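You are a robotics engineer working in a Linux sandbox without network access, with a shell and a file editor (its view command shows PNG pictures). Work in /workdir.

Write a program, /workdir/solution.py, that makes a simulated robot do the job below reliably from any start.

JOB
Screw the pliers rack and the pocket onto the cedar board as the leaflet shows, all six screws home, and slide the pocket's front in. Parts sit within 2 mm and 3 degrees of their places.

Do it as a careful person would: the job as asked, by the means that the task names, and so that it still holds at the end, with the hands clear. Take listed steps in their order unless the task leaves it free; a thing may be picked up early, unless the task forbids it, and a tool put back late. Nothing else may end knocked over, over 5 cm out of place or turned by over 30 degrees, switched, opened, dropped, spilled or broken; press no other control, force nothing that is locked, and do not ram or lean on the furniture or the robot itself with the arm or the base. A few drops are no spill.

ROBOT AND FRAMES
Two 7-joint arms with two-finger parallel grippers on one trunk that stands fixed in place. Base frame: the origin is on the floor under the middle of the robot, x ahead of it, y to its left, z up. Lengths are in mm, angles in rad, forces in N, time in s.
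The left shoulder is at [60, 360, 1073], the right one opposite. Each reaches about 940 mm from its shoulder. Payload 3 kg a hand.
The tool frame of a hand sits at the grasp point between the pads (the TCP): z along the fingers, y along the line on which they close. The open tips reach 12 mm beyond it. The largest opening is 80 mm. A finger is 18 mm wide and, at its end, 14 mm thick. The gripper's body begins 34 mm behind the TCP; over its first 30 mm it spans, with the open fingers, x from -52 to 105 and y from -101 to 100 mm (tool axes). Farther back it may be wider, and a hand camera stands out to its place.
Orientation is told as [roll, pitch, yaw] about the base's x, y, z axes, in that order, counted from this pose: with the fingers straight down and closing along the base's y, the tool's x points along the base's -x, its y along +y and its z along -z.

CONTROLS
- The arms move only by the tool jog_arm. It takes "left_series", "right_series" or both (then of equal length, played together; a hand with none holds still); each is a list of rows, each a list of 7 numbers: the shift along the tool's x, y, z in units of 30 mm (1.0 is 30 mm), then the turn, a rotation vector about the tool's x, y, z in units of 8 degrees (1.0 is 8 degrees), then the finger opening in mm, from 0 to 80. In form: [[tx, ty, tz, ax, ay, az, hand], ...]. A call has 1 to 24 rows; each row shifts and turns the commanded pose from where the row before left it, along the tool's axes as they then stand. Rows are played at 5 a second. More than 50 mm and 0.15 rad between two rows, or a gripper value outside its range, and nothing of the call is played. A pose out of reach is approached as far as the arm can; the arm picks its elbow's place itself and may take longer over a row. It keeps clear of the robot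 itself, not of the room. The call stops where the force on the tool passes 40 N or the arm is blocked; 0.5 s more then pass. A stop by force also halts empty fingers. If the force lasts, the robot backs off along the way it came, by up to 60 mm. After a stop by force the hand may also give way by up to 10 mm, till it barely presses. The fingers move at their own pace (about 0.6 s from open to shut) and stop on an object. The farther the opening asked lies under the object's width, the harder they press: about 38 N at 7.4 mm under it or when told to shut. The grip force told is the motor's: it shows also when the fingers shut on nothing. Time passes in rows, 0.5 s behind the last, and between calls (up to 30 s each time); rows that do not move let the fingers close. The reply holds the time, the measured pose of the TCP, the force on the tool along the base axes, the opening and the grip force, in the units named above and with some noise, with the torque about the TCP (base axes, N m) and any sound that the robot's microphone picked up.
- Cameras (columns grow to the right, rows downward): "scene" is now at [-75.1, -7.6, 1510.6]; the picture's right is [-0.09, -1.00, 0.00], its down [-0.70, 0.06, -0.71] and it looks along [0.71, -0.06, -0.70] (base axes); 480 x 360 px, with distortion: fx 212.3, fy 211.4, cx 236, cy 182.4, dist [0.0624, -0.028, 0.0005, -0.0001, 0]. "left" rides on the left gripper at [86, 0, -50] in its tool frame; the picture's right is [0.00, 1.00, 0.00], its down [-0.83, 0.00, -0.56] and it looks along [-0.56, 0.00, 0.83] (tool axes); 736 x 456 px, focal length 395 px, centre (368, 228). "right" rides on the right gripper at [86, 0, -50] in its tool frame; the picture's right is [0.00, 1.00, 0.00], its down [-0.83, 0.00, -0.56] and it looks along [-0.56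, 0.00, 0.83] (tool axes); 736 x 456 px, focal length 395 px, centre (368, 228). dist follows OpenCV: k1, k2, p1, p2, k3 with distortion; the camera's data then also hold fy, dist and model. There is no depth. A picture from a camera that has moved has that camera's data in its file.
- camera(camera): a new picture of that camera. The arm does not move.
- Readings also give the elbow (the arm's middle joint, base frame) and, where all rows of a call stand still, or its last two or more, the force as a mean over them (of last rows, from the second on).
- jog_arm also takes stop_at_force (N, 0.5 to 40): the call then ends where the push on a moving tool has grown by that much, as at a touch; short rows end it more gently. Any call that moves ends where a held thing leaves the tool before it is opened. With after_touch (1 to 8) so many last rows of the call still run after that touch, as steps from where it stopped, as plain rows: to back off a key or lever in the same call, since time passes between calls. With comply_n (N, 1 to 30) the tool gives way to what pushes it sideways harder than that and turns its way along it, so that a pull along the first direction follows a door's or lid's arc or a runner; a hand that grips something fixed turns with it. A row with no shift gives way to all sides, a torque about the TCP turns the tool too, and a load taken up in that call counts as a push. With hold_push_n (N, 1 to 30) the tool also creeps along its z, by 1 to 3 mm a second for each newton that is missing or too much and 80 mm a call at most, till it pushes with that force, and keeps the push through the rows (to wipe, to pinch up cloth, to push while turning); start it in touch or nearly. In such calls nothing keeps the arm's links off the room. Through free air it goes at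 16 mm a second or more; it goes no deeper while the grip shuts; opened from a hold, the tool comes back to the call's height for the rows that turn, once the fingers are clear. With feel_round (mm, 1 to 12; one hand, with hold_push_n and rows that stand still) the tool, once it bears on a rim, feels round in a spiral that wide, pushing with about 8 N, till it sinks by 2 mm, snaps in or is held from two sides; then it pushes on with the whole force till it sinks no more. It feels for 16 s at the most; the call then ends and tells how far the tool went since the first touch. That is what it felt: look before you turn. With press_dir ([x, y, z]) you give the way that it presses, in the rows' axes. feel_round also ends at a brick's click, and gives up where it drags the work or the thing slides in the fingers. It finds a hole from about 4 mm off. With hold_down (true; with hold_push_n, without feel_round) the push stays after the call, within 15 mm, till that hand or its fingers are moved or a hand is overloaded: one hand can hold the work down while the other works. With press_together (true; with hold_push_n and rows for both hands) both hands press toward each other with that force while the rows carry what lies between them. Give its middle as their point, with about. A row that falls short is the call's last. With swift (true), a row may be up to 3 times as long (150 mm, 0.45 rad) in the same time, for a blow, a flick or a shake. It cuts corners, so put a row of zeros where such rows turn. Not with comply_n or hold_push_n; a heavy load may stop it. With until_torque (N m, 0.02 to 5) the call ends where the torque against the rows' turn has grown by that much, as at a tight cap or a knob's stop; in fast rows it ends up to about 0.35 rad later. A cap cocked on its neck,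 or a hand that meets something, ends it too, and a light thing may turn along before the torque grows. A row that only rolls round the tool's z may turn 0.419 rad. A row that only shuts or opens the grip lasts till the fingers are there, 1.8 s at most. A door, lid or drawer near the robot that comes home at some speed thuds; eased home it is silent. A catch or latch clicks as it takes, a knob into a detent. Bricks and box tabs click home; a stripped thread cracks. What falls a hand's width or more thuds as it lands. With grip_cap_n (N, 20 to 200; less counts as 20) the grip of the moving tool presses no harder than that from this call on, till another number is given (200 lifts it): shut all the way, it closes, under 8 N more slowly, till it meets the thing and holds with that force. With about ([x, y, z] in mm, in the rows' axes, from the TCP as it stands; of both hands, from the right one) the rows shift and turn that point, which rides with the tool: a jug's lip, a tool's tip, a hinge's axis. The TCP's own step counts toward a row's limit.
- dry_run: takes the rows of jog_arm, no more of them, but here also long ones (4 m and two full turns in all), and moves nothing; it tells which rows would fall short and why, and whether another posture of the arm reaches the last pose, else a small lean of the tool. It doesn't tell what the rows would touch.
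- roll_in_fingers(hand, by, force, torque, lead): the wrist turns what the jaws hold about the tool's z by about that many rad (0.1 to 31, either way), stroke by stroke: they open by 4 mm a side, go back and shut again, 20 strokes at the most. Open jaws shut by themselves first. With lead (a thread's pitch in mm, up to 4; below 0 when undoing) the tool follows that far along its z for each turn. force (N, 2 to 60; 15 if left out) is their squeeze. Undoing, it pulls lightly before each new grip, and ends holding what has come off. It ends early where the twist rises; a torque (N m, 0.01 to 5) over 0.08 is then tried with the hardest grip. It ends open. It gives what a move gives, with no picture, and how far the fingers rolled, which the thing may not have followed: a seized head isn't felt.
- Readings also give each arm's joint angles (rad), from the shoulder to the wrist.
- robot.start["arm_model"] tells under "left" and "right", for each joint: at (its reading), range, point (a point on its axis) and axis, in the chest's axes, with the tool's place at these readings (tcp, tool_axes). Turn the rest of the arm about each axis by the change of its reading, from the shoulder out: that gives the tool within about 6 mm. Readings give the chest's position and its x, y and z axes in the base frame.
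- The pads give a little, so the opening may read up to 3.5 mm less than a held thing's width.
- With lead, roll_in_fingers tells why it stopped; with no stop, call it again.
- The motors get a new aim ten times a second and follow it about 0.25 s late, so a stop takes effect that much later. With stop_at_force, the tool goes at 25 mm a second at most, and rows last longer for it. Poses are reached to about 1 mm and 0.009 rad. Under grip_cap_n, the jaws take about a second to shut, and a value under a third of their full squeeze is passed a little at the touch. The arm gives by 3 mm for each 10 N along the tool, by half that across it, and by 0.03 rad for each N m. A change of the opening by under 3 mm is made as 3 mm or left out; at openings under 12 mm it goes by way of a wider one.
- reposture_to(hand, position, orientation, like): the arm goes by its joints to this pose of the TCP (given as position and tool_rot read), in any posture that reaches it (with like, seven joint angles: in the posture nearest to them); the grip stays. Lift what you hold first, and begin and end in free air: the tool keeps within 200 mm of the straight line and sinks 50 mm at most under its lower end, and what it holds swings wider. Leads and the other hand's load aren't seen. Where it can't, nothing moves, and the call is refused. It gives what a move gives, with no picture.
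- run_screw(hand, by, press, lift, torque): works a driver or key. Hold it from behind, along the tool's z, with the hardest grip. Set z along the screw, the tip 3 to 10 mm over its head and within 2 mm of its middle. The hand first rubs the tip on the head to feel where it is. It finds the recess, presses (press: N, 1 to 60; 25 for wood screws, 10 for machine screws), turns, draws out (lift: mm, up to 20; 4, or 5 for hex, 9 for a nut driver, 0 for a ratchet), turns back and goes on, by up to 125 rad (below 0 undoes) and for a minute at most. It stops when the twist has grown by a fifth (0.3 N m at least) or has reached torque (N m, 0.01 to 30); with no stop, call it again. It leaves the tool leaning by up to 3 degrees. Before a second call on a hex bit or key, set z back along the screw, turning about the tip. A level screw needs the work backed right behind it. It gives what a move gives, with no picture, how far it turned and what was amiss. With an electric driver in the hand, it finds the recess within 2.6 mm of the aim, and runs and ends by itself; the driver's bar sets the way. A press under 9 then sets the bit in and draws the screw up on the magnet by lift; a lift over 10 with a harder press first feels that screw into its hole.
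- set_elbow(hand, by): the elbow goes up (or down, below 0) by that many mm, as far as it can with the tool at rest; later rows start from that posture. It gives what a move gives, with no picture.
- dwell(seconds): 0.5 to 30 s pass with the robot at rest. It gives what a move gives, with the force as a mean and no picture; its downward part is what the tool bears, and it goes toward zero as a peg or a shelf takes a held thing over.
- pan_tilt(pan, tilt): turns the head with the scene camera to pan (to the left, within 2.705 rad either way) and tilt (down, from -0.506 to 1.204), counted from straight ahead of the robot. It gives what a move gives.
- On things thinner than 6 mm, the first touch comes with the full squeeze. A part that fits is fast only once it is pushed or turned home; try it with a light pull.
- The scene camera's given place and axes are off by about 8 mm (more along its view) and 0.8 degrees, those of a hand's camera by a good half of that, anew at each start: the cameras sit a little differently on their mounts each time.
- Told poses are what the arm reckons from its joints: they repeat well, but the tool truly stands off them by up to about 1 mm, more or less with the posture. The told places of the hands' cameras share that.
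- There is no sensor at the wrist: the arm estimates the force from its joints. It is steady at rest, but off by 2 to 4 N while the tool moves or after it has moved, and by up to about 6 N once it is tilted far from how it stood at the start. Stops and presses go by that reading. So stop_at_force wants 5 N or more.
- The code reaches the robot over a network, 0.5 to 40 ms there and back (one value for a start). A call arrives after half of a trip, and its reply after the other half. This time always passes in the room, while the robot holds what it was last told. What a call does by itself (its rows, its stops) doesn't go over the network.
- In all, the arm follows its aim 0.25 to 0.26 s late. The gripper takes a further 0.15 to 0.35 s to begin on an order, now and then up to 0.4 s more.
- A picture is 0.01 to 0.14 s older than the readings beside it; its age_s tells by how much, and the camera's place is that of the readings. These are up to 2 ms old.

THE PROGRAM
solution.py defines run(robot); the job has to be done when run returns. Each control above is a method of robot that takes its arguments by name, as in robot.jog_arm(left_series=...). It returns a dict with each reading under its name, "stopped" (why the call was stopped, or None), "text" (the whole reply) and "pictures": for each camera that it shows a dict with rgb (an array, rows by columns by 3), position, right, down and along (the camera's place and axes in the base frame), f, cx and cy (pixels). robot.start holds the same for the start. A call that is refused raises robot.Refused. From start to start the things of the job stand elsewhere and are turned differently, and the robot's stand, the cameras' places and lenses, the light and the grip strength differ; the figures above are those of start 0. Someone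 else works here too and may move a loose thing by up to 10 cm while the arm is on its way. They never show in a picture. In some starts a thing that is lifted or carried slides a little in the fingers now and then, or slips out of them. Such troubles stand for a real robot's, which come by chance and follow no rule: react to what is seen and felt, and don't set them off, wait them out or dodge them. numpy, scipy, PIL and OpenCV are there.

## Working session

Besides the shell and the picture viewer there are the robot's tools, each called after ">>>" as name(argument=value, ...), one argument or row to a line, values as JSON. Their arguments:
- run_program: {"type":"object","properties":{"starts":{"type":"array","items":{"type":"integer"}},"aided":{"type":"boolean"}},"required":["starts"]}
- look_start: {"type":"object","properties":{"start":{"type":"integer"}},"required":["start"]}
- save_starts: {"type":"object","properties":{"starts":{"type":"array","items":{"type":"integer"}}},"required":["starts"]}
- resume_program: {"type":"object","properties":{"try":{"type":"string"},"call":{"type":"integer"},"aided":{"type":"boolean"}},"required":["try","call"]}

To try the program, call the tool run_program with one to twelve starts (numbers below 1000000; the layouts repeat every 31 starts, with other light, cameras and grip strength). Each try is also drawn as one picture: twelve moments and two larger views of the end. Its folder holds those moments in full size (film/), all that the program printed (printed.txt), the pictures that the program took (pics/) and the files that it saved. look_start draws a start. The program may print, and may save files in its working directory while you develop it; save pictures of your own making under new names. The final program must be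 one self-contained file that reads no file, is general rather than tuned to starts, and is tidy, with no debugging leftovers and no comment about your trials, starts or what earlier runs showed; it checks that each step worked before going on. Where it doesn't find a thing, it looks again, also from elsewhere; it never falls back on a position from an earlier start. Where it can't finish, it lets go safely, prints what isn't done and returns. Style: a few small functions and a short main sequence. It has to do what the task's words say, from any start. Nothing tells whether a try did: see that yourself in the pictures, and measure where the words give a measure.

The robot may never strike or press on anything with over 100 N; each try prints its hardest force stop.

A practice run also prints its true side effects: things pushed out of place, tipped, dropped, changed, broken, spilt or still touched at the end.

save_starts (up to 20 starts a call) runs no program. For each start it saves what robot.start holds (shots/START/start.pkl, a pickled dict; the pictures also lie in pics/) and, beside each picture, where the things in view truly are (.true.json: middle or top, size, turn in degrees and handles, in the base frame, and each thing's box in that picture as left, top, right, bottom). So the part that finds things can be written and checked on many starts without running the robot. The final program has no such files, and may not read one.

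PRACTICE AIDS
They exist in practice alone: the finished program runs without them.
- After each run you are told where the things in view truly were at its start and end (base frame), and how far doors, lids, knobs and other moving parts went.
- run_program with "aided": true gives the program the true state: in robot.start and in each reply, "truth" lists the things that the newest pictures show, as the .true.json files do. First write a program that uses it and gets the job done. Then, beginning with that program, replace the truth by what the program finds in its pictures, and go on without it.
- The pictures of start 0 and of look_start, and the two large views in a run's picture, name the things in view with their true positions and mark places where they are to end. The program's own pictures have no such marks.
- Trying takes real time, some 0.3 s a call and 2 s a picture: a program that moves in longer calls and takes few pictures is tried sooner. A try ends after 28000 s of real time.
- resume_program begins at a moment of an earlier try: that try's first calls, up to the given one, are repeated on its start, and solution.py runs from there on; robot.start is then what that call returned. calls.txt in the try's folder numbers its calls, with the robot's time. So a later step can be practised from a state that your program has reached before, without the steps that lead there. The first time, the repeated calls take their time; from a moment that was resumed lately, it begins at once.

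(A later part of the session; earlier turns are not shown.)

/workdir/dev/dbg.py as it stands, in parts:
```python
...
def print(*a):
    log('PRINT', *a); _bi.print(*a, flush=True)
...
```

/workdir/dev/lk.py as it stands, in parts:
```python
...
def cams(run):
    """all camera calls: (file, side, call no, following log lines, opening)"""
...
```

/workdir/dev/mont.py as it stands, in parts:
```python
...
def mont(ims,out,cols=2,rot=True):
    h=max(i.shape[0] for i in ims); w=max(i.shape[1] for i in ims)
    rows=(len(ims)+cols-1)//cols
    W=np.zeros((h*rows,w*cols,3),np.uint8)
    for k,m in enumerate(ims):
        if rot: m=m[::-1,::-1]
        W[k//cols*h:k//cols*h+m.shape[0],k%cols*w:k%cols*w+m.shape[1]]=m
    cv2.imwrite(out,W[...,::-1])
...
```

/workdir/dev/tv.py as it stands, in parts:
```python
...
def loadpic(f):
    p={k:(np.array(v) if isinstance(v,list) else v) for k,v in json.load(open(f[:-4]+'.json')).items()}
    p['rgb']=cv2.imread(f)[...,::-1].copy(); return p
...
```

>>> run_program(
  starts=[165,166,167,170,173,174,175,178,179,180],
)

```text
start 165: the program ran to its end; ended at 819 s after 525 calls; force stops 0; side effects: none; picture: runs/049_start165/film.png
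truly, at the start (base frame, mm): cedar board middle [853.0, -41.0, 749.0], turned -91.0 degrees; walnut spacer middle [682.0, 147.0, 750.0], turned -170.0 degrees; walnut spacer middle [664.0, 279.0, 750.0], turned 172.0 degrees; pliers bar middle [686.0, 21.0, 747.0], turned -119.0 degrees; grooved cherry block middle [852.0, 213.0, 750.0], turned 156.0 degrees; grooved cherry block middle [835.0, 307.0, 750.0], turned 20.0 degrees; pocket front middle [669.0, 364.0, 750.0], turned -103.0 degrees; wood screw middle [628.0, -248.0, 761.0], turned -99.0 degrees; wood screw middle [623.0, -278.0, 761.0], turned -99.0 degrees; wood screw middle [618.0, -307.0, 761.0], turned -99.0 degrees; wood screw middle [658.0, -253.0, 761.0], turned -99.0 degrees; wood screw middle [653.0, -282.0, 761.0], turned -99.0 degrees; wood screw middle [648.0, -312.0, 761.0], turned -99.0 degrees; screw stand middle [638.0, -280.0, 754.0], turned -99.0 degrees; electric cross screwdriver middle [808.0, -367.0, 899.0], turned -75.0 degrees; way bar (green end pushed in: it drives in; red: o middle [803.0, -368.0, 848.0], slid to 5.0 (shut -5.0, open 5.0)
truly, at the end (base frame, mm): cedar board middle [668.0, 10.0, 749.0], turned -95.0 degrees; walnut spacer middle [668.0, 15.0, 766.0], turned 175.0 degrees; walnut spacer middle [681.0, 155.0, 766.0], turned 175.0 degrees; pliers bar middle [655.0, 87.0, 783.0], turned -95.0 degrees; grooved cherry block middle [662.0, -55.0, 766.0], turned 174.0 degrees; grooved cherry block middle [655.0, -135.0, 766.0], turned -6.0 degrees; pocket front middle [663.0, -96.0, 775.0], turned -95.0 degrees; wood screw middle [688.0, 14.0, 760.0], turned 159.0 degrees; wood screw middle [662.0, -56.0, 760.0], turned 158.0 degrees; wood screw middle [654.0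, -135.0, 760.0], turned 90.0 degrees; electric cross screwdriver middle [807.0, -371.0, 899.0], turned -74.0 degrees; way bar (green end pushed in: it drives in; red: o middle [803.0, -370.0, 848.0], slid to 5.0 (shut -5.0, open 5.0); cross screwdriver middle [831.0, -448.0, 841.0], turned -75.0 degrees; screw stand middle [631.0, -281.0, 754.0], turned -99.0 degrees; electric cross screwdriver shaft middle [808.0, -367.0, 795.0], turned to -14247.3 degrees (shut 0.0, open 360.0); tool block middle [820.0, -408.0, 775.0], turned -75.0 degrees
truly, parts that move: way bar (green end pushed in: it drives in; red: o slides from -5 (shut) to 5 (open) mm: 5 at the start, 5 to 5 on the way, 5 at the end; electric cross screwdriver shaft turns from 0 (shut) to 360 (open) degrees: 0 at the start, -14247.3 to 0 on the way, -14247.3 at the end
Trying to place the right block: the grooved block is not where it was seen.
Trying to fetch the front: the pocket front is not where it was seen.

start 166: the program ran to its end; ended at 734 s after 472 calls; force stops 0; side effects: none; picture: runs/049_start166/film.png
truly, at the start (base frame, mm): cedar board middle [783.0, -7.0, 749.0], turned -89.0 degrees; walnut spacer middle [598.0, 252.0, 750.0], turned -149.0 degrees; walnut spacer middle [648.0, 356.0, 750.0], turned 155.0 degrees; pliers bar middle [590.0, -28.0, 747.0], turned -104.0 degrees; grooved cherry block middle [682.0, 220.0, 750.0], turned 170.0 degrees; grooved cherry block middle [808.0, 285.0, 750.0], turned 32.0 degrees; pocket front middle [850.0, 447.0, 750.0], turned -90.0 degrees; wood screw middle [648.0, -298.0, 761.0], turned -50.0 degrees; wood screw middle [668.0, -321.0, 761.0], turned -50.0 degrees; wood screw middle [687.0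, -344.0, 761.0], turned -50.0 degrees; wood screw middle [672.0, -279.0, 761.0], turned -50.0 degrees; wood screw middle [691.0, -302.0, 761.0], turned -50.0 degrees; wood screw middle [710.0, -325.0, 761.0], turned -50.0 degrees; screw stand middle [679.0, -312.0, 754.0], turned -50.0 degrees; electric cross screwdriver middle [833.0, -317.0, 899.0], turned -101.0 degrees; way bar (green end pushed in: it drives in; red: o middle [828.0, -316.0, 848.0], slid to 5.0 (shut -5.0, open 5.0)
truly, at the end (base frame, mm): 
truly, parts that move: way bar (green end pushed in: it drives in; red: o slides from -5 (shut) to 5 (open) mm: 5 at the start, 5 to 5 on the way, 5 at the end; electric cross screwdriver shaft turns from 0 (shut) to 360 (open) degrees: 0 at the start, -14348 to 0 on the way, -14348 at the end

start 167: the program ran to its end; ended at 839 s after 525 calls; force stops 0; side effects: none; picture: runs/049_start167/film.png
truly, at the start (base frame, mm): cedar board middle [781.0, -18.0, 749.0], turned -86.0 degrees; walnut spacer middle [609.0, 132.0, 750.0], turned 162.0 degrees; walnut spacer middle [677.0, 228.0, 750.0], turned 156.0 degrees; pliers bar middle [605.0, -103.0, 747.0], turned -80.0 degrees; grooved cherry block middle [779.0, 212.0, 750.0], turned -179.0 degrees; grooved cherry block middle [869.0, 238.0, 750.0], turned -12.0 degrees; pocket front middle [760.0, 375.0, 750.0], turned 75.0 degrees; wood screw middle [705.0, -297.0, 761.0], turned -95.0 degrees; wood screw middle [702.0, -327.0, 761.0], turned -95.0 degrees; wood screw middle [699.0, -357.0, 761.0], turned -95.0 degrees; wood screw middle [734.0, -300.0, 761.0], turned -95.0 degrees; wood screw middle [732.0, -330.0, 761.0], turned -95.0 degrees; wood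 screw middle [729.0, -360.0, 761.0], turned -95.0 degrees; electric cross screwdriver middle [820.0, -347.0, 899.0], turned -98.0 degrees; way bar (green end pushed in: it drives in; red: o middle [816.0, -346.0, 848.0], slid to 5.0 (shut -5.0, open 5.0); screw stand middle [716.0, -328.0, 754.0], turned -95.0 degrees
truly, at the end (base frame, mm): cedar board middle [675.0, 37.0, 749.0], turned -87.0 degrees; walnut spacer middle [666.0, 182.0, 766.0], turned -177.0 degrees; walnut spacer middle [675.0, 43.0, 766.0], turned -177.0 degrees; pliers bar middle [651.0, 111.0, 783.0], turned 93.0 degrees; grooved cherry block middle [679.0, -29.0, 766.0], turned -178.0 degrees; grooved cherry block middle [683.0, -108.0, 766.0], turned 2.0 degrees; pocket front middle [686.0, -68.0, 775.0], turned -87.0 degrees; wood screw middle [678.0, -29.0, 760.0], turned 116.0 degrees; wood screw middle [683.0, -109.0, 760.0], turned 151.0 degrees; electric cross screwdriver middle [820.0, -346.0, 899.0], turned -98.0 degrees; cross screwdriver middle [810.0, -430.0, 841.0], turned -98.0 degrees; way bar (green end pushed in: it drives in; red: o middle [815.0, -346.0, 848.0], slid to 5.0 (shut -5.0, open 5.0); screw stand middle [710.0, -329.0, 754.0], turned -95.0 degrees; electric cross screwdriver shaft middle [821.0, -347.0, 795.0], turned to -14186.7 degrees (shut 0.0, open 360.0); tool block middle [815.0, -389.0, 775.0], turned -98.0 degrees
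truly, parts that move: way bar (green end pushed in: it drives in; red: o slides from -5 (shut) to 5 (open) mm: 5 at the start, 5 to 5 on the way, 5 at the end; electric cross screwdriver shaft turns from 0 (shut) to 360 (open) degrees: 0 at the start, -14186.7 to 0 on the way, -14186.7 at the end

start 170: the program ran to its end; ended at 967 s after 603 calls; force stops 0; side effects: none; picture: runs/049_start170/film.png
truly, at the start (base frame, mm): cedar board middle [805.0, -51.0, 749.0], turned -106.0 degrees; walnut spacer middle [611.0, 97.0, 750.0], turned 166.0 degrees; walnut spacer middle [606.0, 200.0, 750.0], turned -180.0 degrees; pliers bar middle [643.0, -45.0, 747.0], turned -78.0 degrees; grooved cherry block middle [715.0, 176.0, 750.0], turned -177.0 degrees; grooved cherry block middle [730.0, 249.0, 750.0], turned -16.0 degrees; pocket front middle [786.0, 367.0, 750.0], turned -113.0 degrees; wood screw middle [576.0, -241.0, 761.0], turned -68.0 degrees; wood screw middle [587.0, -269.0, 761.0], turned -68.0 degrees; wood screw middle [598.0, -297.0, 761.0], turned -68.0 degrees; wood screw middle [603.0, -230.0, 761.0], turned -68.0 degrees; wood screw middle [615.0, -258.0, 761.0], turned -68.0 degrees; wood screw middle [626.0, -286.0, 761.0], turned -68.0 degrees; electric cross screwdriver middle [829.0, -348.0, 899.0], turned -116.0 degrees; cross screwdriver middle [793.0, -423.0, 841.0], turned -116.0 degrees; screw stand middle [600.0, -264.0, 754.0], turned -68.0 degrees
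truly, at the end (base frame, mm): cedar board middle [671.0, -11.0, 749.0], turned -102.0 degrees; walnut spacer middle [703.0, 131.0, 766.0], turned 167.0 degrees; walnut spacer middle [673.0, -6.0, 766.0], turned 167.0 degrees; pliers bar middle [668.0, 67.0, 783.0], turned -102.0 degrees; grooved cherry block middle [657.0, -75.0, 766.0], turned 167.0 degrees; grooved cherry block middle [640.0, -153.0, 766.0], turned -14.0 degrees; pocket front middle [653.0, -115.0, 775.0], turned -102.0 degrees; wood screw middle [657.0, -75.0, 760.0], turned -115.0 degrees; wood screw middle [692.0, -10.0, 760.0], turned 135.0 degrees; wood screw middle [640.0, -153.0, 760.0], turned -24.0 degrees; cross screwdriver middle [793.0, -423.0, 841.0], turned -116.0 degrees; electric cross screwdriver middle [829.0, -346.0, 899.0], turned -116.0 degrees; way bar (green end pushed in: it drives in; red: o middle [825.0, -345.0, 848.0], slid to 5.0 (shut -5.0, open 5.0); screw stand middle [596.0, -264.0, 754.0], turned -67.0 degrees; tool block middle [811.0, -386.0, 775.0], turned -116.0 degrees; electric cross screwdriver shaft middle [830.0, -348.0, 795.0], turned to -14321.2 degrees (shut 0.0, open 360.0)
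truly, parts that move: way bar (green end pushed in: it drives in; red: o slides from -5 (shut) to 5 (open) mm: 5 at the start, 5 to 5 on the way, 5 at the end; electric cross screwdriver shaft turns from 0 (shut) to 360 (open) degrees: 0 at the start, -14321.2 to 0 on the way, -14321.2 at the end
Trying to place the left spacer: the left hand was stopped (stopped in row 5 (left hand): the held thing left the tool; the commanded pose is now the measured one).
Trying to place the right block: the grooved block is not where it was seen.

start 173: the program ran to its end; ended at 793 s after 500 calls; force stops 0; side effects: none; picture: runs/049_start173/film.png
truly, at the start (base frame, mm): cedar board middle [796.0, 39.0, 749.0], turned -95.0 degrees; walnut spacer middle [612.0, 199.0, 750.0], turned -173.0 degrees; walnut spacer middle [647.0, 290.0, 750.0], turned 171.0 degrees; pliers bar middle [652.0, -32.0, 747.0], turned -95.0 degrees; grooved cherry block middle [872.0, 300.0, 750.0], turned 169.0 degrees; grooved cherry block middle [847.0, 363.0, 750.0], turned -2.0 degrees; pocket front middle [597.0, 403.0, 750.0], turned -112.0 degrees; wood screw middle [587.0, -173.0, 761.0], turned -86.0 degrees; wood screw middle [589.0, -203.0, 761.0], turned -86.0 degrees; wood screw middle [591.0, -233.0, 761.0], turned -86.0 degrees; wood screw middle [617.0, -171.0, 761.0], turned -86.0 degrees; wood screw middle [618.0, -201.0, 761.0], turned -86.0 degrees; wood screw middle [620.0, -231.0, 761.0], turned -86.0 degrees; screw stand middle [603.0, -202.0, 754.0], turned -86.0 degrees; electric cross screwdriver middle [861.0, -277.0, 899.0], turned -100.0 degrees; cross screwdriver middle [846.0, -359.0, 841.0], turned -100.0 degrees
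truly, at the end (base frame, mm): 
truly, parts that move: way bar (green end pushed in: it drives in; red: o slides from -5 (shut) to 5 (open) mm: 5 at the start, 5 to 5 on the way, 5 at the end; electric cross screwdriver shaft turns from 0 (shut) to 360 (open) degrees: 0 at the start, -13983.5 to 0 on the way, -13983.5 at the end
Trying to get ready: the pliers bar is not where it was seen.

start 174: the program ran to its end; ended at 750 s after 478 calls; force stops 0; side effects: none; picture: runs/049_start174/film.png
truly, at the start (base frame, mm): cedar board middle [764.0, -30.0, 749.0], turned -99.0 degrees; walnut spacer middle [576.0, 169.0, 750.0], turned 158.0 degrees; walnut spacer middle [624.0, 286.0, 750.0], turned -144.0 degrees; pliers bar middle [597.0, -120.0, 747.0], turned -85.0 degrees; grooved cherry block middle [819.0, 218.0, 750.0], turned 175.0 degrees; grooved cherry block middle [894.0, 206.0, 750.0], turned -14.0 degrees; pocket front middle [853.0, 365.0, 750.0], turned -133.0 degrees; wood screw middle [646.0, -315.0, 761.0], turned -109.0 degrees; wood screw middle [636.0, -343.0, 761.0], turned -109.0 degrees; wood screw middle [626.0, -371.0, 761.0], turned -109.0 degrees; wood screw middle [675.0, -325.0, 761.0], turned -109.0 degrees; wood screw middle [665.0, -353.0, 761.0], turned -109.0 degrees; wood screw middle [655.0, -381.0, 761.0], turned -109.0 degrees; screw stand middle [650.0, -348.0, 754.0], turned -109.0 degrees; electric cross screwdriver shaft middle [880.0, -363.0, 795.0], turned to 0.0 degrees (shut 0.0, open 360.0); cross screwdriver middle [907.0, -442.0, 841.0], turned -71.0 degrees
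truly, at the end (base frame, mm): cedar board middle [670.0, 1.0, 749.0], turned -99.0 degrees; walnut spacer middle [692.0, 144.0, 766.0], turned 171.0 degrees; walnut spacer middle [671.0, 6.0, 766.0], turned 171.0 degrees; pliers bar middle [662.0, 78.0, 783.0], turned -99.0 degrees; grooved cherry block middle [660.0, -64.0, 766.0], turned 170.0 degrees; grooved cherry block middle [647.0, -144.0, 766.0], turned -10.0 degrees; pocket front middle [658.0, -105.0, 775.0], turned -99.0 degrees; wood screw middle [690.0, 2.0, 760.0], turned -178.0 degrees; wood screw middle [659.0, -65.0, 760.0], turned 81.0 degrees; wood screw middle [647.0, -144.0, 760.0], turned 143.0 degrees; screw stand middle [645.0, -348.0, 754.0], turned -109.0 degrees; electric cross screwdriver middle [878.0, -363.0, 899.0], turned -71.0 degrees; way bar (green end pushed in: it drives in; red: o middle [874.0, -365.0, 848.0], slid to 5.0 (shut -5.0, open 5.0); cross screwdriver middle [907.0, -442.0, 841.0], turned -71.0 degrees; electric cross screwdriver shaft middle [880.0, -363.0, 795.0], turned to -14102.1 degrees (shut 0.0, open 360.0)
truly, parts that move: electric cross screwdriver shaft turns from 0 (shut) to 360 (open) degrees: 0 at the start, -14102.1 to 0 on the way, -14102.1 at the end; way bar (green end pushed in: it drives in; red: o slides from -5 (shut) to 5 (open) mm: 5 at the start, 5 to 5 on the way, 5 at the end

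start 175: the program ran to its end; ended at 771 s after 489 calls; force stops 0; side effects: none; picture: runs/049_start175/film.png
truly, at the start (base frame, mm): cedar board middle [771.0, 58.0, 749.0], turned -100.0 degrees; walnut spacer middle [600.0, 218.0, 750.0], turned -145.0 degrees; walnut spacer middle [684.0, 341.0, 750.0], turned -146.0 degrees; pliers bar middle [611.0, 60.0, 747.0], turned -78.0 degrees; grooved cherry block middle [792.0, 321.0, 750.0], turned 168.0 degrees; grooved cherry block middle [892.0, 289.0, 750.0], turned -8.0 degrees; pocket front middle [894.0, 448.0, 750.0], turned -163.0 degrees; wood screw middle [698.0, -204.0, 761.0], turned -70.0 degrees; wood screw middle [708.0, -232.0, 761.0], turned -70.0 degrees; wood screw middle [719.0, -260.0, 761.0], turned -70.0 degrees; wood screw middle [726.0, -193.0, 761.0], turned -70.0 degrees; wood screw middle [737.0, -221.0, 761.0], turned -70.0 degrees; wood screw middle [747.0, -249.0, 761.0], turned -70.0 degrees; screw stand middle [722.0, -227.0, 754.0], turned -70.0 degrees; electric cross screwdriver middle [875.0, -281.0, 899.0], turned -59.0 degrees; electric cross screwdriver shaft middle [875.0, -281.0, 795.0], turned to 0.0 degrees (shut 0.0, open 360.0)
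truly, at the end (base frame, mm): cedar board middle [655.0, 32.0, 749.0], turned -99.0 degrees; walnut spacer middle [656.0, 37.0, 766.0], turned 172.0 degrees; walnut spacer middle [677.0, 176.0, 766.0], turned 171.0 degrees; pliers bar middle [647.0, 109.0, 783.0], turned -99.0 degrees; grooved cherry block middle [645.0, -33.0, 766.0], turned 171.0 degrees; grooved cherry block middle [633.0, -112.0, 766.0], turned -10.0 degrees; pocket front middle [645.0, -74.0, 775.0], turned -99.0 degrees; wood screw middle [645.0, -33.0, 760.0], turned -172.0 degrees; wood screw middle [675.0, 34.0, 760.0], turned -163.0 degrees; wood screw middle [633.0, -112.0, 760.0], turned 135.0 degrees; electric cross screwdriver middle [872.0, -280.0, 899.0], turned -60.0 degrees; way bar (green end pushed in: it drives in; red: o middle [869.0, -283.0, 848.0], slid to 5.0 (shut -5.0, open 5.0); screw stand middle [711.0, -229.0, 754.0], turned -70.0 degrees; cross screwdriver middle [919.0, -352.0, 841.0], turned -59.0 degrees
truly, parts that move: electric cross screwdriver shaft turns from 0 (shut) to 360 (open) degrees: 0 at the start, -14204.6 to 0 on the way, -14204.6 at the end; way bar (green end pushed in: it drives in; red: o slides from -5 (shut) to 5 (open) mm: 5 at the start, 5 to 5 on the way, 5 at the end
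Trying to fetch the front: the left hand was stopped (stopped in row 5 (left hand): the held thing left the tool; the commanded pose is now the measured one).

start 178: the program ran to its end; ended at 721 s after 455 calls; force stops 0; side effects: none; picture: runs/049_start178/film.png
truly, at the start (base frame, mm): cedar board middle [759.0, -51.0, 749.0], turned -90.0 degrees; walnut spacer middle [611.0, 107.0, 750.0], turned -173.0 degrees; walnut spacer middle [712.0, 255.0, 750.0], turned -156.0 degrees; pliers bar middle [621.0, -38.0, 747.0], turned -84.0 degrees; grooved cherry block middle [814.0, 196.0, 750.0], turned -163.0 degrees; grooved cherry block middle [809.0, 265.0, 750.0], turned -21.0 degrees; pocket front middle [788.0, 365.0, 750.0], turned -82.0 degrees; wood screw middle [623.0, -230.0, 761.0], turned -105.0 degrees; wood screw middle [615.0, -259.0, 761.0], turned -105.0 degrees; wood screw middle [607.0, -288.0, 761.0], turned -105.0 degrees; wood screw middle [652.0, -237.0, 761.0], turned -105.0 degrees; wood screw middle [644.0, -266.0, 761.0], turned -105.0 degrees; wood screw middle [636.0, -295.0, 761.0], turned -105.0 degrees; electric cross screwdriver middle [770.0, -317.0, 899.0], turned -85.0 degrees; screw stand middle [629.0, -262.0, 754.0], turned -105.0 degrees; way bar (green end pushed in: it drives in; red: o middle [766.0, -317.0, 848.0], slid to 5.0 (shut -5.0, open 5.0)
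truly, at the end (base frame, mm): cedar board middle [668.0, 11.0, 749.0], turned -95.0 degrees; walnut spacer middle [669.0, 16.0, 766.0], turned 174.0 degrees; walnut spacer middle [682.0, 155.0, 766.0], turned 174.0 degrees; pliers bar middle [656.0, 87.0, 783.0], turned -95.0 degrees; grooved cherry block middle [662.0, -55.0, 766.0], turned 174.0 degrees; grooved cherry block middle [655.0, -135.0, 766.0], turned -6.0 degrees; pocket front middle [663.0, -95.0, 775.0], turned -95.0 degrees; wood screw middle [689.0, 14.0, 760.0], turned -169.0 degrees; wood screw middle [662.0, -55.0, 760.0], turned 109.0 degrees; wood screw middle [655.0, -135.0, 760.0], turned -170.0 degrees; electric cross screwdriver middle [770.0, -314.0, 899.0], turned -85.0 degrees; cross screwdriver middle [779.0, -400.0, 841.0], turned -85.0 degrees; way bar (green end pushed in: it drives in; red: o middle [765.0, -316.0, 848.0], slid to 5.0 (shut -5.0, open 5.0); electric cross screwdriver shaft middle [770.0, -317.0, 795.0], turned to -14088.0 degrees (shut 0.0, open 360.0); screw stand middle [618.0, -262.0, 754.0], turned -105.0 degrees; tool block middle [775.0, -359.0, 775.0], turned -85.0 degrees
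truly, parts that move: way bar (green end pushed in: it drives in; red: o slides from -5 (shut) to 5 (open) mm: 5 at the start, 5 to 5 on the way, 5 at the end; electric cross screwdriver shaft turns from 0 (shut) to 360 (open) degrees: 0 at the start, -14088 to 0 on the way, -14088 at the end

start 179: the program ran to its end; ended at 1093 s after 697 calls; force stops 2, the hardest at 40 N; side effects: none; picture: runs/049_start179/film.png
truly, at the start (base frame, mm): cedar board middle [820.0, -38.0, 749.0], turned -84.0 degrees; walnut spacer middle [599.0, 159.0, 750.0], turned -156.0 degrees; walnut spacer middle [631.0, 289.0, 750.0], turned -164.0 degrees; pliers bar middle [592.0, 5.0, 747.0], turned -69.0 degrees; grooved cherry block middle [846.0, 190.0, 750.0], turned -161.0 degrees; grooved cherry block middle [748.0, 286.0, 750.0], turned -29.0 degrees; pocket front middle [804.0, 396.0, 750.0], turned 68.0 degrees; wood screw middle [615.0, -239.0, 761.0], turned -92.0 degrees; wood screw middle [614.0, -269.0, 761.0], turned -92.0 degrees; wood screw middle [613.0, -299.0, 761.0], turned -92.0 degrees; wood screw middle [645.0, -240.0, 761.0], turned -92.0 degrees; wood screw middle [644.0, -270.0, 761.0], turned -92.0 degrees; wood screw middle [643.0, -300.0, 761.0], turned -92.0 degrees; electric cross screwdriver middle [789.0, -315.0, 899.0], turned -84.0 degrees; way bar (green end pushed in: it drives in; red: o middle [784.0, -316.0, 848.0], slid to 5.0 (shut -5.0, open 5.0); cross screwdriver middle [799.0, -398.0, 841.0], turned -84.0 degrees
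truly, at the end (base frame, mm): cedar board middle [673.0, 36.0, 749.0], turned -87.0 degrees; walnut spacer middle [673.0, 41.0, 766.0], turned -177.0 degrees; walnut spacer middle [667.0, 181.0, 766.0], turned -178.0 degrees; pliers bar middle [650.0, 110.0, 783.0], turned 93.0 degrees; grooved cherry block middle [677.0, -30.0, 766.0], turned -179.0 degrees; grooved cherry block middle [680.0, -110.0, 766.0], turned 2.0 degrees; pocket front middle [683.0, -70.0, 775.0], turned -87.0 degrees; wood screw middle [676.0, -30.0, 760.0], turned -66.0 degrees; wood screw middle [680.0, -110.0, 760.0], turned -48.0 degrees; electric cross screwdriver middle [788.0, -316.0, 899.0], turned -83.0 degrees; cross screwdriver middle [800.0, -398.0, 841.0], turned -84.0 degrees; way bar (green end pushed in: it drives in; red: o middle [785.0, -317.0, 848.0], slid to 5.0 (shut -5.0, open 5.0); screw stand middle [618.0, -259.0, 754.0], turned -95.0 degrees; electric cross screwdriver shaft middle [791.0, -315.0, 795.0], turned to -16995.0 degrees (shut 0.0, open 360.0); tool block middle [796.0, -357.0, 775.0], turned -84.0 degrees
truly, parts that move: way bar (green end pushed in: it drives in; red: o slides from -5 (shut) to 5 (open) mm: 5 at the start, 5 to 5 on the way, 5 at the end; electric cross screwdriver shaft turns from 0 (shut) to 360 (open) degrees: 0 at the start, -16995 to 0 on the way, -16995 at the end
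Trying to get ready: the hands were stopped: stopped in row 3 (left hand): the force on the tool passed its limit at 40 N (the readings are from after the stop); the commanded pose is now the measured one.
Trying to get ready: the hands were stopped: stopped in row 3 (left hand): the force on the tool passed its limit at 40 N (the readings are from after the stop); the commanded pose is now the measured one.
Trying to place the right spacer: the spacer is not where it was seen.
Trying to place the right spacer: the spacer is not where it was seen.
Trying to place the right spacer: the board is not where it was seen.
Trying to place the bar: the left hand was stopped (stopped in row 13 (left hand): the held thing left the tool; the commanded pose is now the measured one).

start 180: the program ran to its end; ended at 881 s after 573 calls; force stops 0; side effects: none; picture: runs/049_start180/film.png
truly, at the start (base frame, mm): cedar board middle [777.0, -156.0, 749.0], turned -84.0 degrees; walnut spacer middle [697.0, 90.0, 750.0], turned -147.0 degrees; walnut spacer middle [594.0, 155.0, 750.0], turned 162.0 degrees; pliers bar middle [620.0, -72.0, 747.0], turned -90.0 degrees; grooved cherry block middle [838.0, 111.0, 750.0], turned 168.0 degrees; grooved cherry block middle [694.0, 163.0, 750.0], turned 18.0 degrees; pocket front middle [670.0, 251.0, 750.0], turned -51.0 degrees; wood screw middle [610.0, -385.0, 761.0], turned -120.0 degrees; wood screw middle [596.0, -412.0, 761.0], turned -120.0 degrees; wood screw middle [581.0, -438.0, 761.0], turned -120.0 degrees; wood screw middle [637.0, -400.0, 761.0], turned -120.0 degrees; wood screw middle [622.0, -426.0, 761.0], turned -120.0 degrees; wood screw middle [607.0, -452.0, 761.0], turned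 -120.0 degrees; screw stand middle [608.0, -419.0, 754.0], turned -120.0 degrees; electric cross screwdriver middle [768.0, -464.0, 899.0], turned -68.0 degrees; way bar (green end pushed in: it drives in; red: o middle [764.0, -466.0, 848.0], slid to 5.0 (shut -5.0, open 5.0)
truly, at the end (base frame, mm): cedar board middle [637.0, -2.0, 749.0], turned -87.0 degrees; walnut spacer middle [637.0, 3.0, 766.0], turned -177.0 degrees; walnut spacer middle [631.0, 143.0, 766.0], turned -178.0 degrees; pliers bar middle [614.0, 72.0, 783.0], turned -87.0 degrees; grooved cherry block middle [640.0, -68.0, 766.0], turned -178.0 degrees; grooved cherry block middle [645.0, -148.0, 766.0], turned 2.0 degrees; pocket front middle [648.0, -108.0, 775.0], turned -87.0 degrees; wood screw middle [641.0, -68.0, 760.0], turned 119.0 degrees; wood screw middle [644.0, -148.0, 760.0], turned 148.0 degrees; electric cross screwdriver middle [765.0, -462.0, 899.0], turned -67.0 degrees; way bar (green end pushed in: it drives in; red: o middle [762.0, -465.0, 848.0], slid to 5.0 (shut -5.0, open 5.0); screw stand middle [600.0, -417.0, 754.0], turned -121.0 degrees; cross screwdriver middle [800.0, -541.0, 841.0], turned -68.0 degrees; electric cross screwdriver shaft middle [768.0, -463.0, 795.0], turned to -14431.6 degrees (shut 0.0, open 360.0); tool block middle [784.0, -503.0, 775.0], turned -68.0 degrees
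truly, parts that move: way bar (green end pushed in: it drives in; red: o slides from -5 (shut) to 5 (open) mm: 5 at the start, 5 to 5 on the way, 5 at the end; electric cross screwdriver shaft turns from 0 (shut) to 360 (open) degrees: 0 at the start, -14431.6 to 0 on the way, -14431.6 at the end
Trying to get ready: the pliers bar is not where it was seen.
Trying to place the left block: it is not clear which way round a grooved block lies.
Trying to fetch the front: the pocket front is not where it was seen.
```

```bash
cd /workdir; python3 dev/sum.py 049_179 049_166 049_173 | cut -c1-330; ls runs/049_start166/film | tail -3
```

```text
##### 049_start166
0 get ready: park park park
91 place left spacer: M[0.42 0.29 0.93]
116 screw left spacer: tilt0.30 P[1.8 -0.5 2.7] <rests 0.,-0.4>17.9 6.8 <15 -0.,0.>4.6 1.8 <19 0.1,0.>-1.3 <29 0.3,-0.1>-3. -3. =[0.03]
154 place right spacer: M[0.72 0.43 0.98]
172 screw right spacer: P[0.7 -0.1 2.8] <rests -0.2,0.1>18.8 6.5 <15 0.7,-0.4>4.3 <19 0.8,-0.2>0.8 <29 0.6,-0.4>-3.1 -3.1 =[-0.32]
198 place bar: M[0.93 0.52 0.97]
217 start bar: P[1.7 -0.4 2.9] <rests 0.5,-0.1>17.7 12.1 <15 0.3,0.4>10.2
240 screw bar: P[1. -0.1 3.1] <rests -0.3,0.6>18.4 11.9 <15 0.7,0.6>10. <19 0.8,0.6>6. 3. 1.1 -0.4 <29 1.,0.7>-3.4 -3.5 =[-0.56]
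270 screw bar: <rests 0.5,-0.6>17.7 9.2 <15 0.7,0.9>7.7 <19 0.7,0.8>5.3 3.3 1.6 0. <29 0.9,1.>-3.2 -3.2 =[-0.15]
289 place left block: M[0.58 0.33 0.87]
315 screw left block: P[1.2 -0.2 3.3] <rests 0.5,-0.1>17.6 6.3 <15 1.1,0.8>4.6 2.1 <19 0.9,0.6>-0.8 <29 0.9,0.3>-3.3 -3.3 =[-0.31]
341 place right block: M[0.33 0.35 0.86]
360 screw right block: P[1.7 -0.4 3.1] <rests 0.9,-0.6>17.5 6.5 <15 0.8,-0.1>3.8 <19 0.8,-0.2>0. <29 0.8,0.>-3.1 -3.1 =[-0.12]
387 put driver back:
399 fetch front: park M[0.55 0.98 0.97]
431 set front into grooves: A[47.5,-0.1,0.4] A[40.5,0.0,-0.5]
454 push front home: A[31.1,-0.3,0.3] A[14.5,-0.2,0.6] A[0.5,0.1,-0.2] A[0.4,0.1,-0.2] !!front in [0.2, 1.0, -1.1, 1.1, 1.29, -0.23] 0.8571428571428571
467 clear hands:
##### 049_start173
0 get ready: park !!the pliers bar is not where it was seen.
48 get ready: park
103 place left spacer: M[0.72 0.2 0.93]
123 screw left spacer: tilt0.30 P[0.7 -0.1 3.1] <rests 0.1,-0.>18.4 6.4 <15 -1.2,-1.1>4.6 2. <19 -0.9,-1.2>-0.8 <29 -0.5,-1.2>-3.1 -3.1 =[-0.14]
160 place right spacer: M[0.72 0.4 0.97]
180 screw right spacer: P[0.9 -0.3 2.9] <rests -0.2,0.3>17.8 6.4 <15 -1.4,0.6>4.4 2.2 <19 -0.8,0.5>-0.6 <29 -0.9,0.5>-3.1 -3.1 =[-0.16]
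209 place bar: M[1.62 0.56 0.99] M[0.63 0.64 0.98]
243 start bar: P[1. -0. 3.] <rests -1.5,-0.4>17.2 12.6 <15 -0.1,0.3>11. 8.4
269 screw bar: P[1.4 -0.6 3.1] <rests -0.7,-0.1>18.2 11.8 <15 -0.8,0.8>9.7 <19 -0.3,0.8>6.2 3.7 1.7 0.2 <29 -0.5,0.7>-2.8 -3.3 -3.3 =[-0.45]
296 screw bar: <rests -0.2,0.3>18.2 7.8 <15 -0.8,0.>6.9 <19 -0.2,0.2>4.3 2.2 0.7 <29 -0.5,0.2>-2.5 -2.8 -2.9 =[0.]
314 place left block: park M[0.37 0.53 0.9]
355 screw left block: P[1. -0.4 3.2] <rests -1.3,-0.1>18. 6.6 <15 -0.5,0.1>4.5 2.3 <19 -0.3,-0.2>-0.3 <29 -0.4,-0.4>-2.9 -2.9 =[0.01]
385 place right block: M[0.26 0.43 0.9]
405 screw right block: P[1.8 0.2 3.1] <rests -0.9,-0.3>18.3 6.2 <15 -0.2,1.7>4.1 <19 -0.5,1.3>0.1 <29 -0.6,1.5>-3.3 -3.3 =[-0.43]
431 put driver back:
442 fetch front: M[1.36 0.65 0.91]
459 set front into grooves: A[47.4,1.2,-0.4] A[43.2,0.8,-0.2]
482 push front home: A[30.0,0.3,-0.1] A[14.6,0.3,0.1] A[1.4,0.1,0.0] A[1.3,-0.0,0.2] !!front in [0.3, 1.8, -1.8, 1.22, 1.49, 0.35] 0.898989898989899
495 clear hands:
##### 049_start179
0 get ready: park park park !!the force on the tool passed its limit at 40 N (the readings are from after the stop); the commanded pose is now the measured one.
95 get ready: !!the force on the tool passed its limit at 40 N (the readings are from after the stop); the commanded pose is now the measured one.
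120 get ready:
150 place left spacer: M[0.51 0.29 0.93]
173 screw left spacer: tilt0.30 P[2.6 -0.2 2.7] <rests -0.4,0.2>27. 27.1 26.5 18.5 6.8 <15 -1.4,-0.7>5.2 2.8 <19 -1.,-0.6>0.2 <29 -0.8,-0.3>-2.8 -2.8 =[0.25]
218 place right spacer: !!the spacer is not where it was seen.
221 get ready:
227 place right spacer: !!the spacer is not where it was seen.
233 get ready:
239 place right spacer: !!the board is not where it was seen.
252 get ready: park
269 place right spacer: M[0.34 0.22 0.95]
287 screw right spacer: P[2.5 0.3 2.6] <rests -0.5,-0.4>18.6 6.3 <15 -1.9,-0.8>4.5 1.9 <19 -1.5,-0.5>-1. <29 -1.,-0.>-3. -3. =[-0.24]
318 place bar: !!the held thing left the tool; the commanded pose is now the measured one).
328 get ready:
334 place bar: M[5.11 2.06 1.] M[1.21 1.74 0.98] M[6.39 0.56 0.98] M[0.49 0.8 0.98]
403 start bar: P[2.2 -0.5 2.8] <rests -0.1,0.1>17.5 12.4 <15 -1.1,-1.>10.1
424 screw bar: P[1.6 -0.1 1.2] C[2.2 -0.5 2.9] <rests -1.4,0.1>17.6 12.1 <15 -1.2,-0.6>10.1 <19 -1.5,-0.7>6.9 4.5 2.6 1.2 0.1 <29 -1.2,-0.6>-2.7 -3.2 -3.2 =[-0.25]
456 screw bar: <rests -0.3,-0.7>17.9 10.5 <15 -1.8,-0.7>8.7 <19 -1.6,-0.6>6.2 3.9 2.3 1.1 -0.2 <29 -1.6,-0.7>-3. -3. =[0.03]
474 place left block: M[0.77 0.24 0.9]
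500 screw left block: P[0.4 1.8 0.4] C[1.7 -0.2 6.1] P[-1.2 -0.3 0.2] C[-1.7 -1.4 0.6] P[1.2 0.9 0.3] C[2. -0.5 2.8] <rests -1.4,-1.2>17.9 6.7 <15 -1.7,-0.7>4.7 2. <19 -1.7,-0.9>-1. <29 -1.5,-0.8>-2.9 -2.9 =[0.07]
547 place right block: M[0.56 0.4 0.92]
566 screw right block: P[-0.1 2.2 0.3] C[1.3 -1.2 5.7] P[1.9 -0.1 5.3] P[2. 0.2 5.] P[2.2 -0.2 5.2] P[-0.3 0.2 0.3] C[1.2 -1. 2.8] <rests -1.9,-0.8>17.9 6.9 <15 -2.7,-1.4>4.6 2.4 <19 -2.7,-1.1>-0.2 <29 -2.4,-0.9>-2.8 -2.8 =[0.18]
628 put driver back:
640 fetch front: M[2.26 0.61 0.89]
659 set front into grooves: A[46.5,0.1,-0.1] A[39.8,-0.1,0.1]
679 push front home: A[30.1,-0.4,-0.9] A[14.4,-0.1,0.5] A[-0.1,0.4,0.4] A[-0.2,-0.4,-0.7] !!front in [-0.1, 1.3, -1.1, 1.09, 1.64, 0.51] 0.8865979381443299
692 clear hands:
09_564s.png
10_661s.png
11_734s.png
```

```bash
cd /workdir/dev; python3 - <<'E'
from lk import *
ims=[]
for run in ('049_start166','049_start173'):
    cs=cams(run); ims.append(loadpic(cs[-1][0])['rgb'])
    f=sorted(glob.glob(f'/workdir/runs/{run}/film/*'))[-1]; print(f)
    ims.append(cv2.resize(cv2.imread(f)[...,::-1],(736,456)))
mont(ims,'/workdir/pics/m.png',cols=2)
E
```

```text
/workdir/runs/049_start166/film/11_734s.png
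/workdir/runs/049_start173/film/11_793s.png
```

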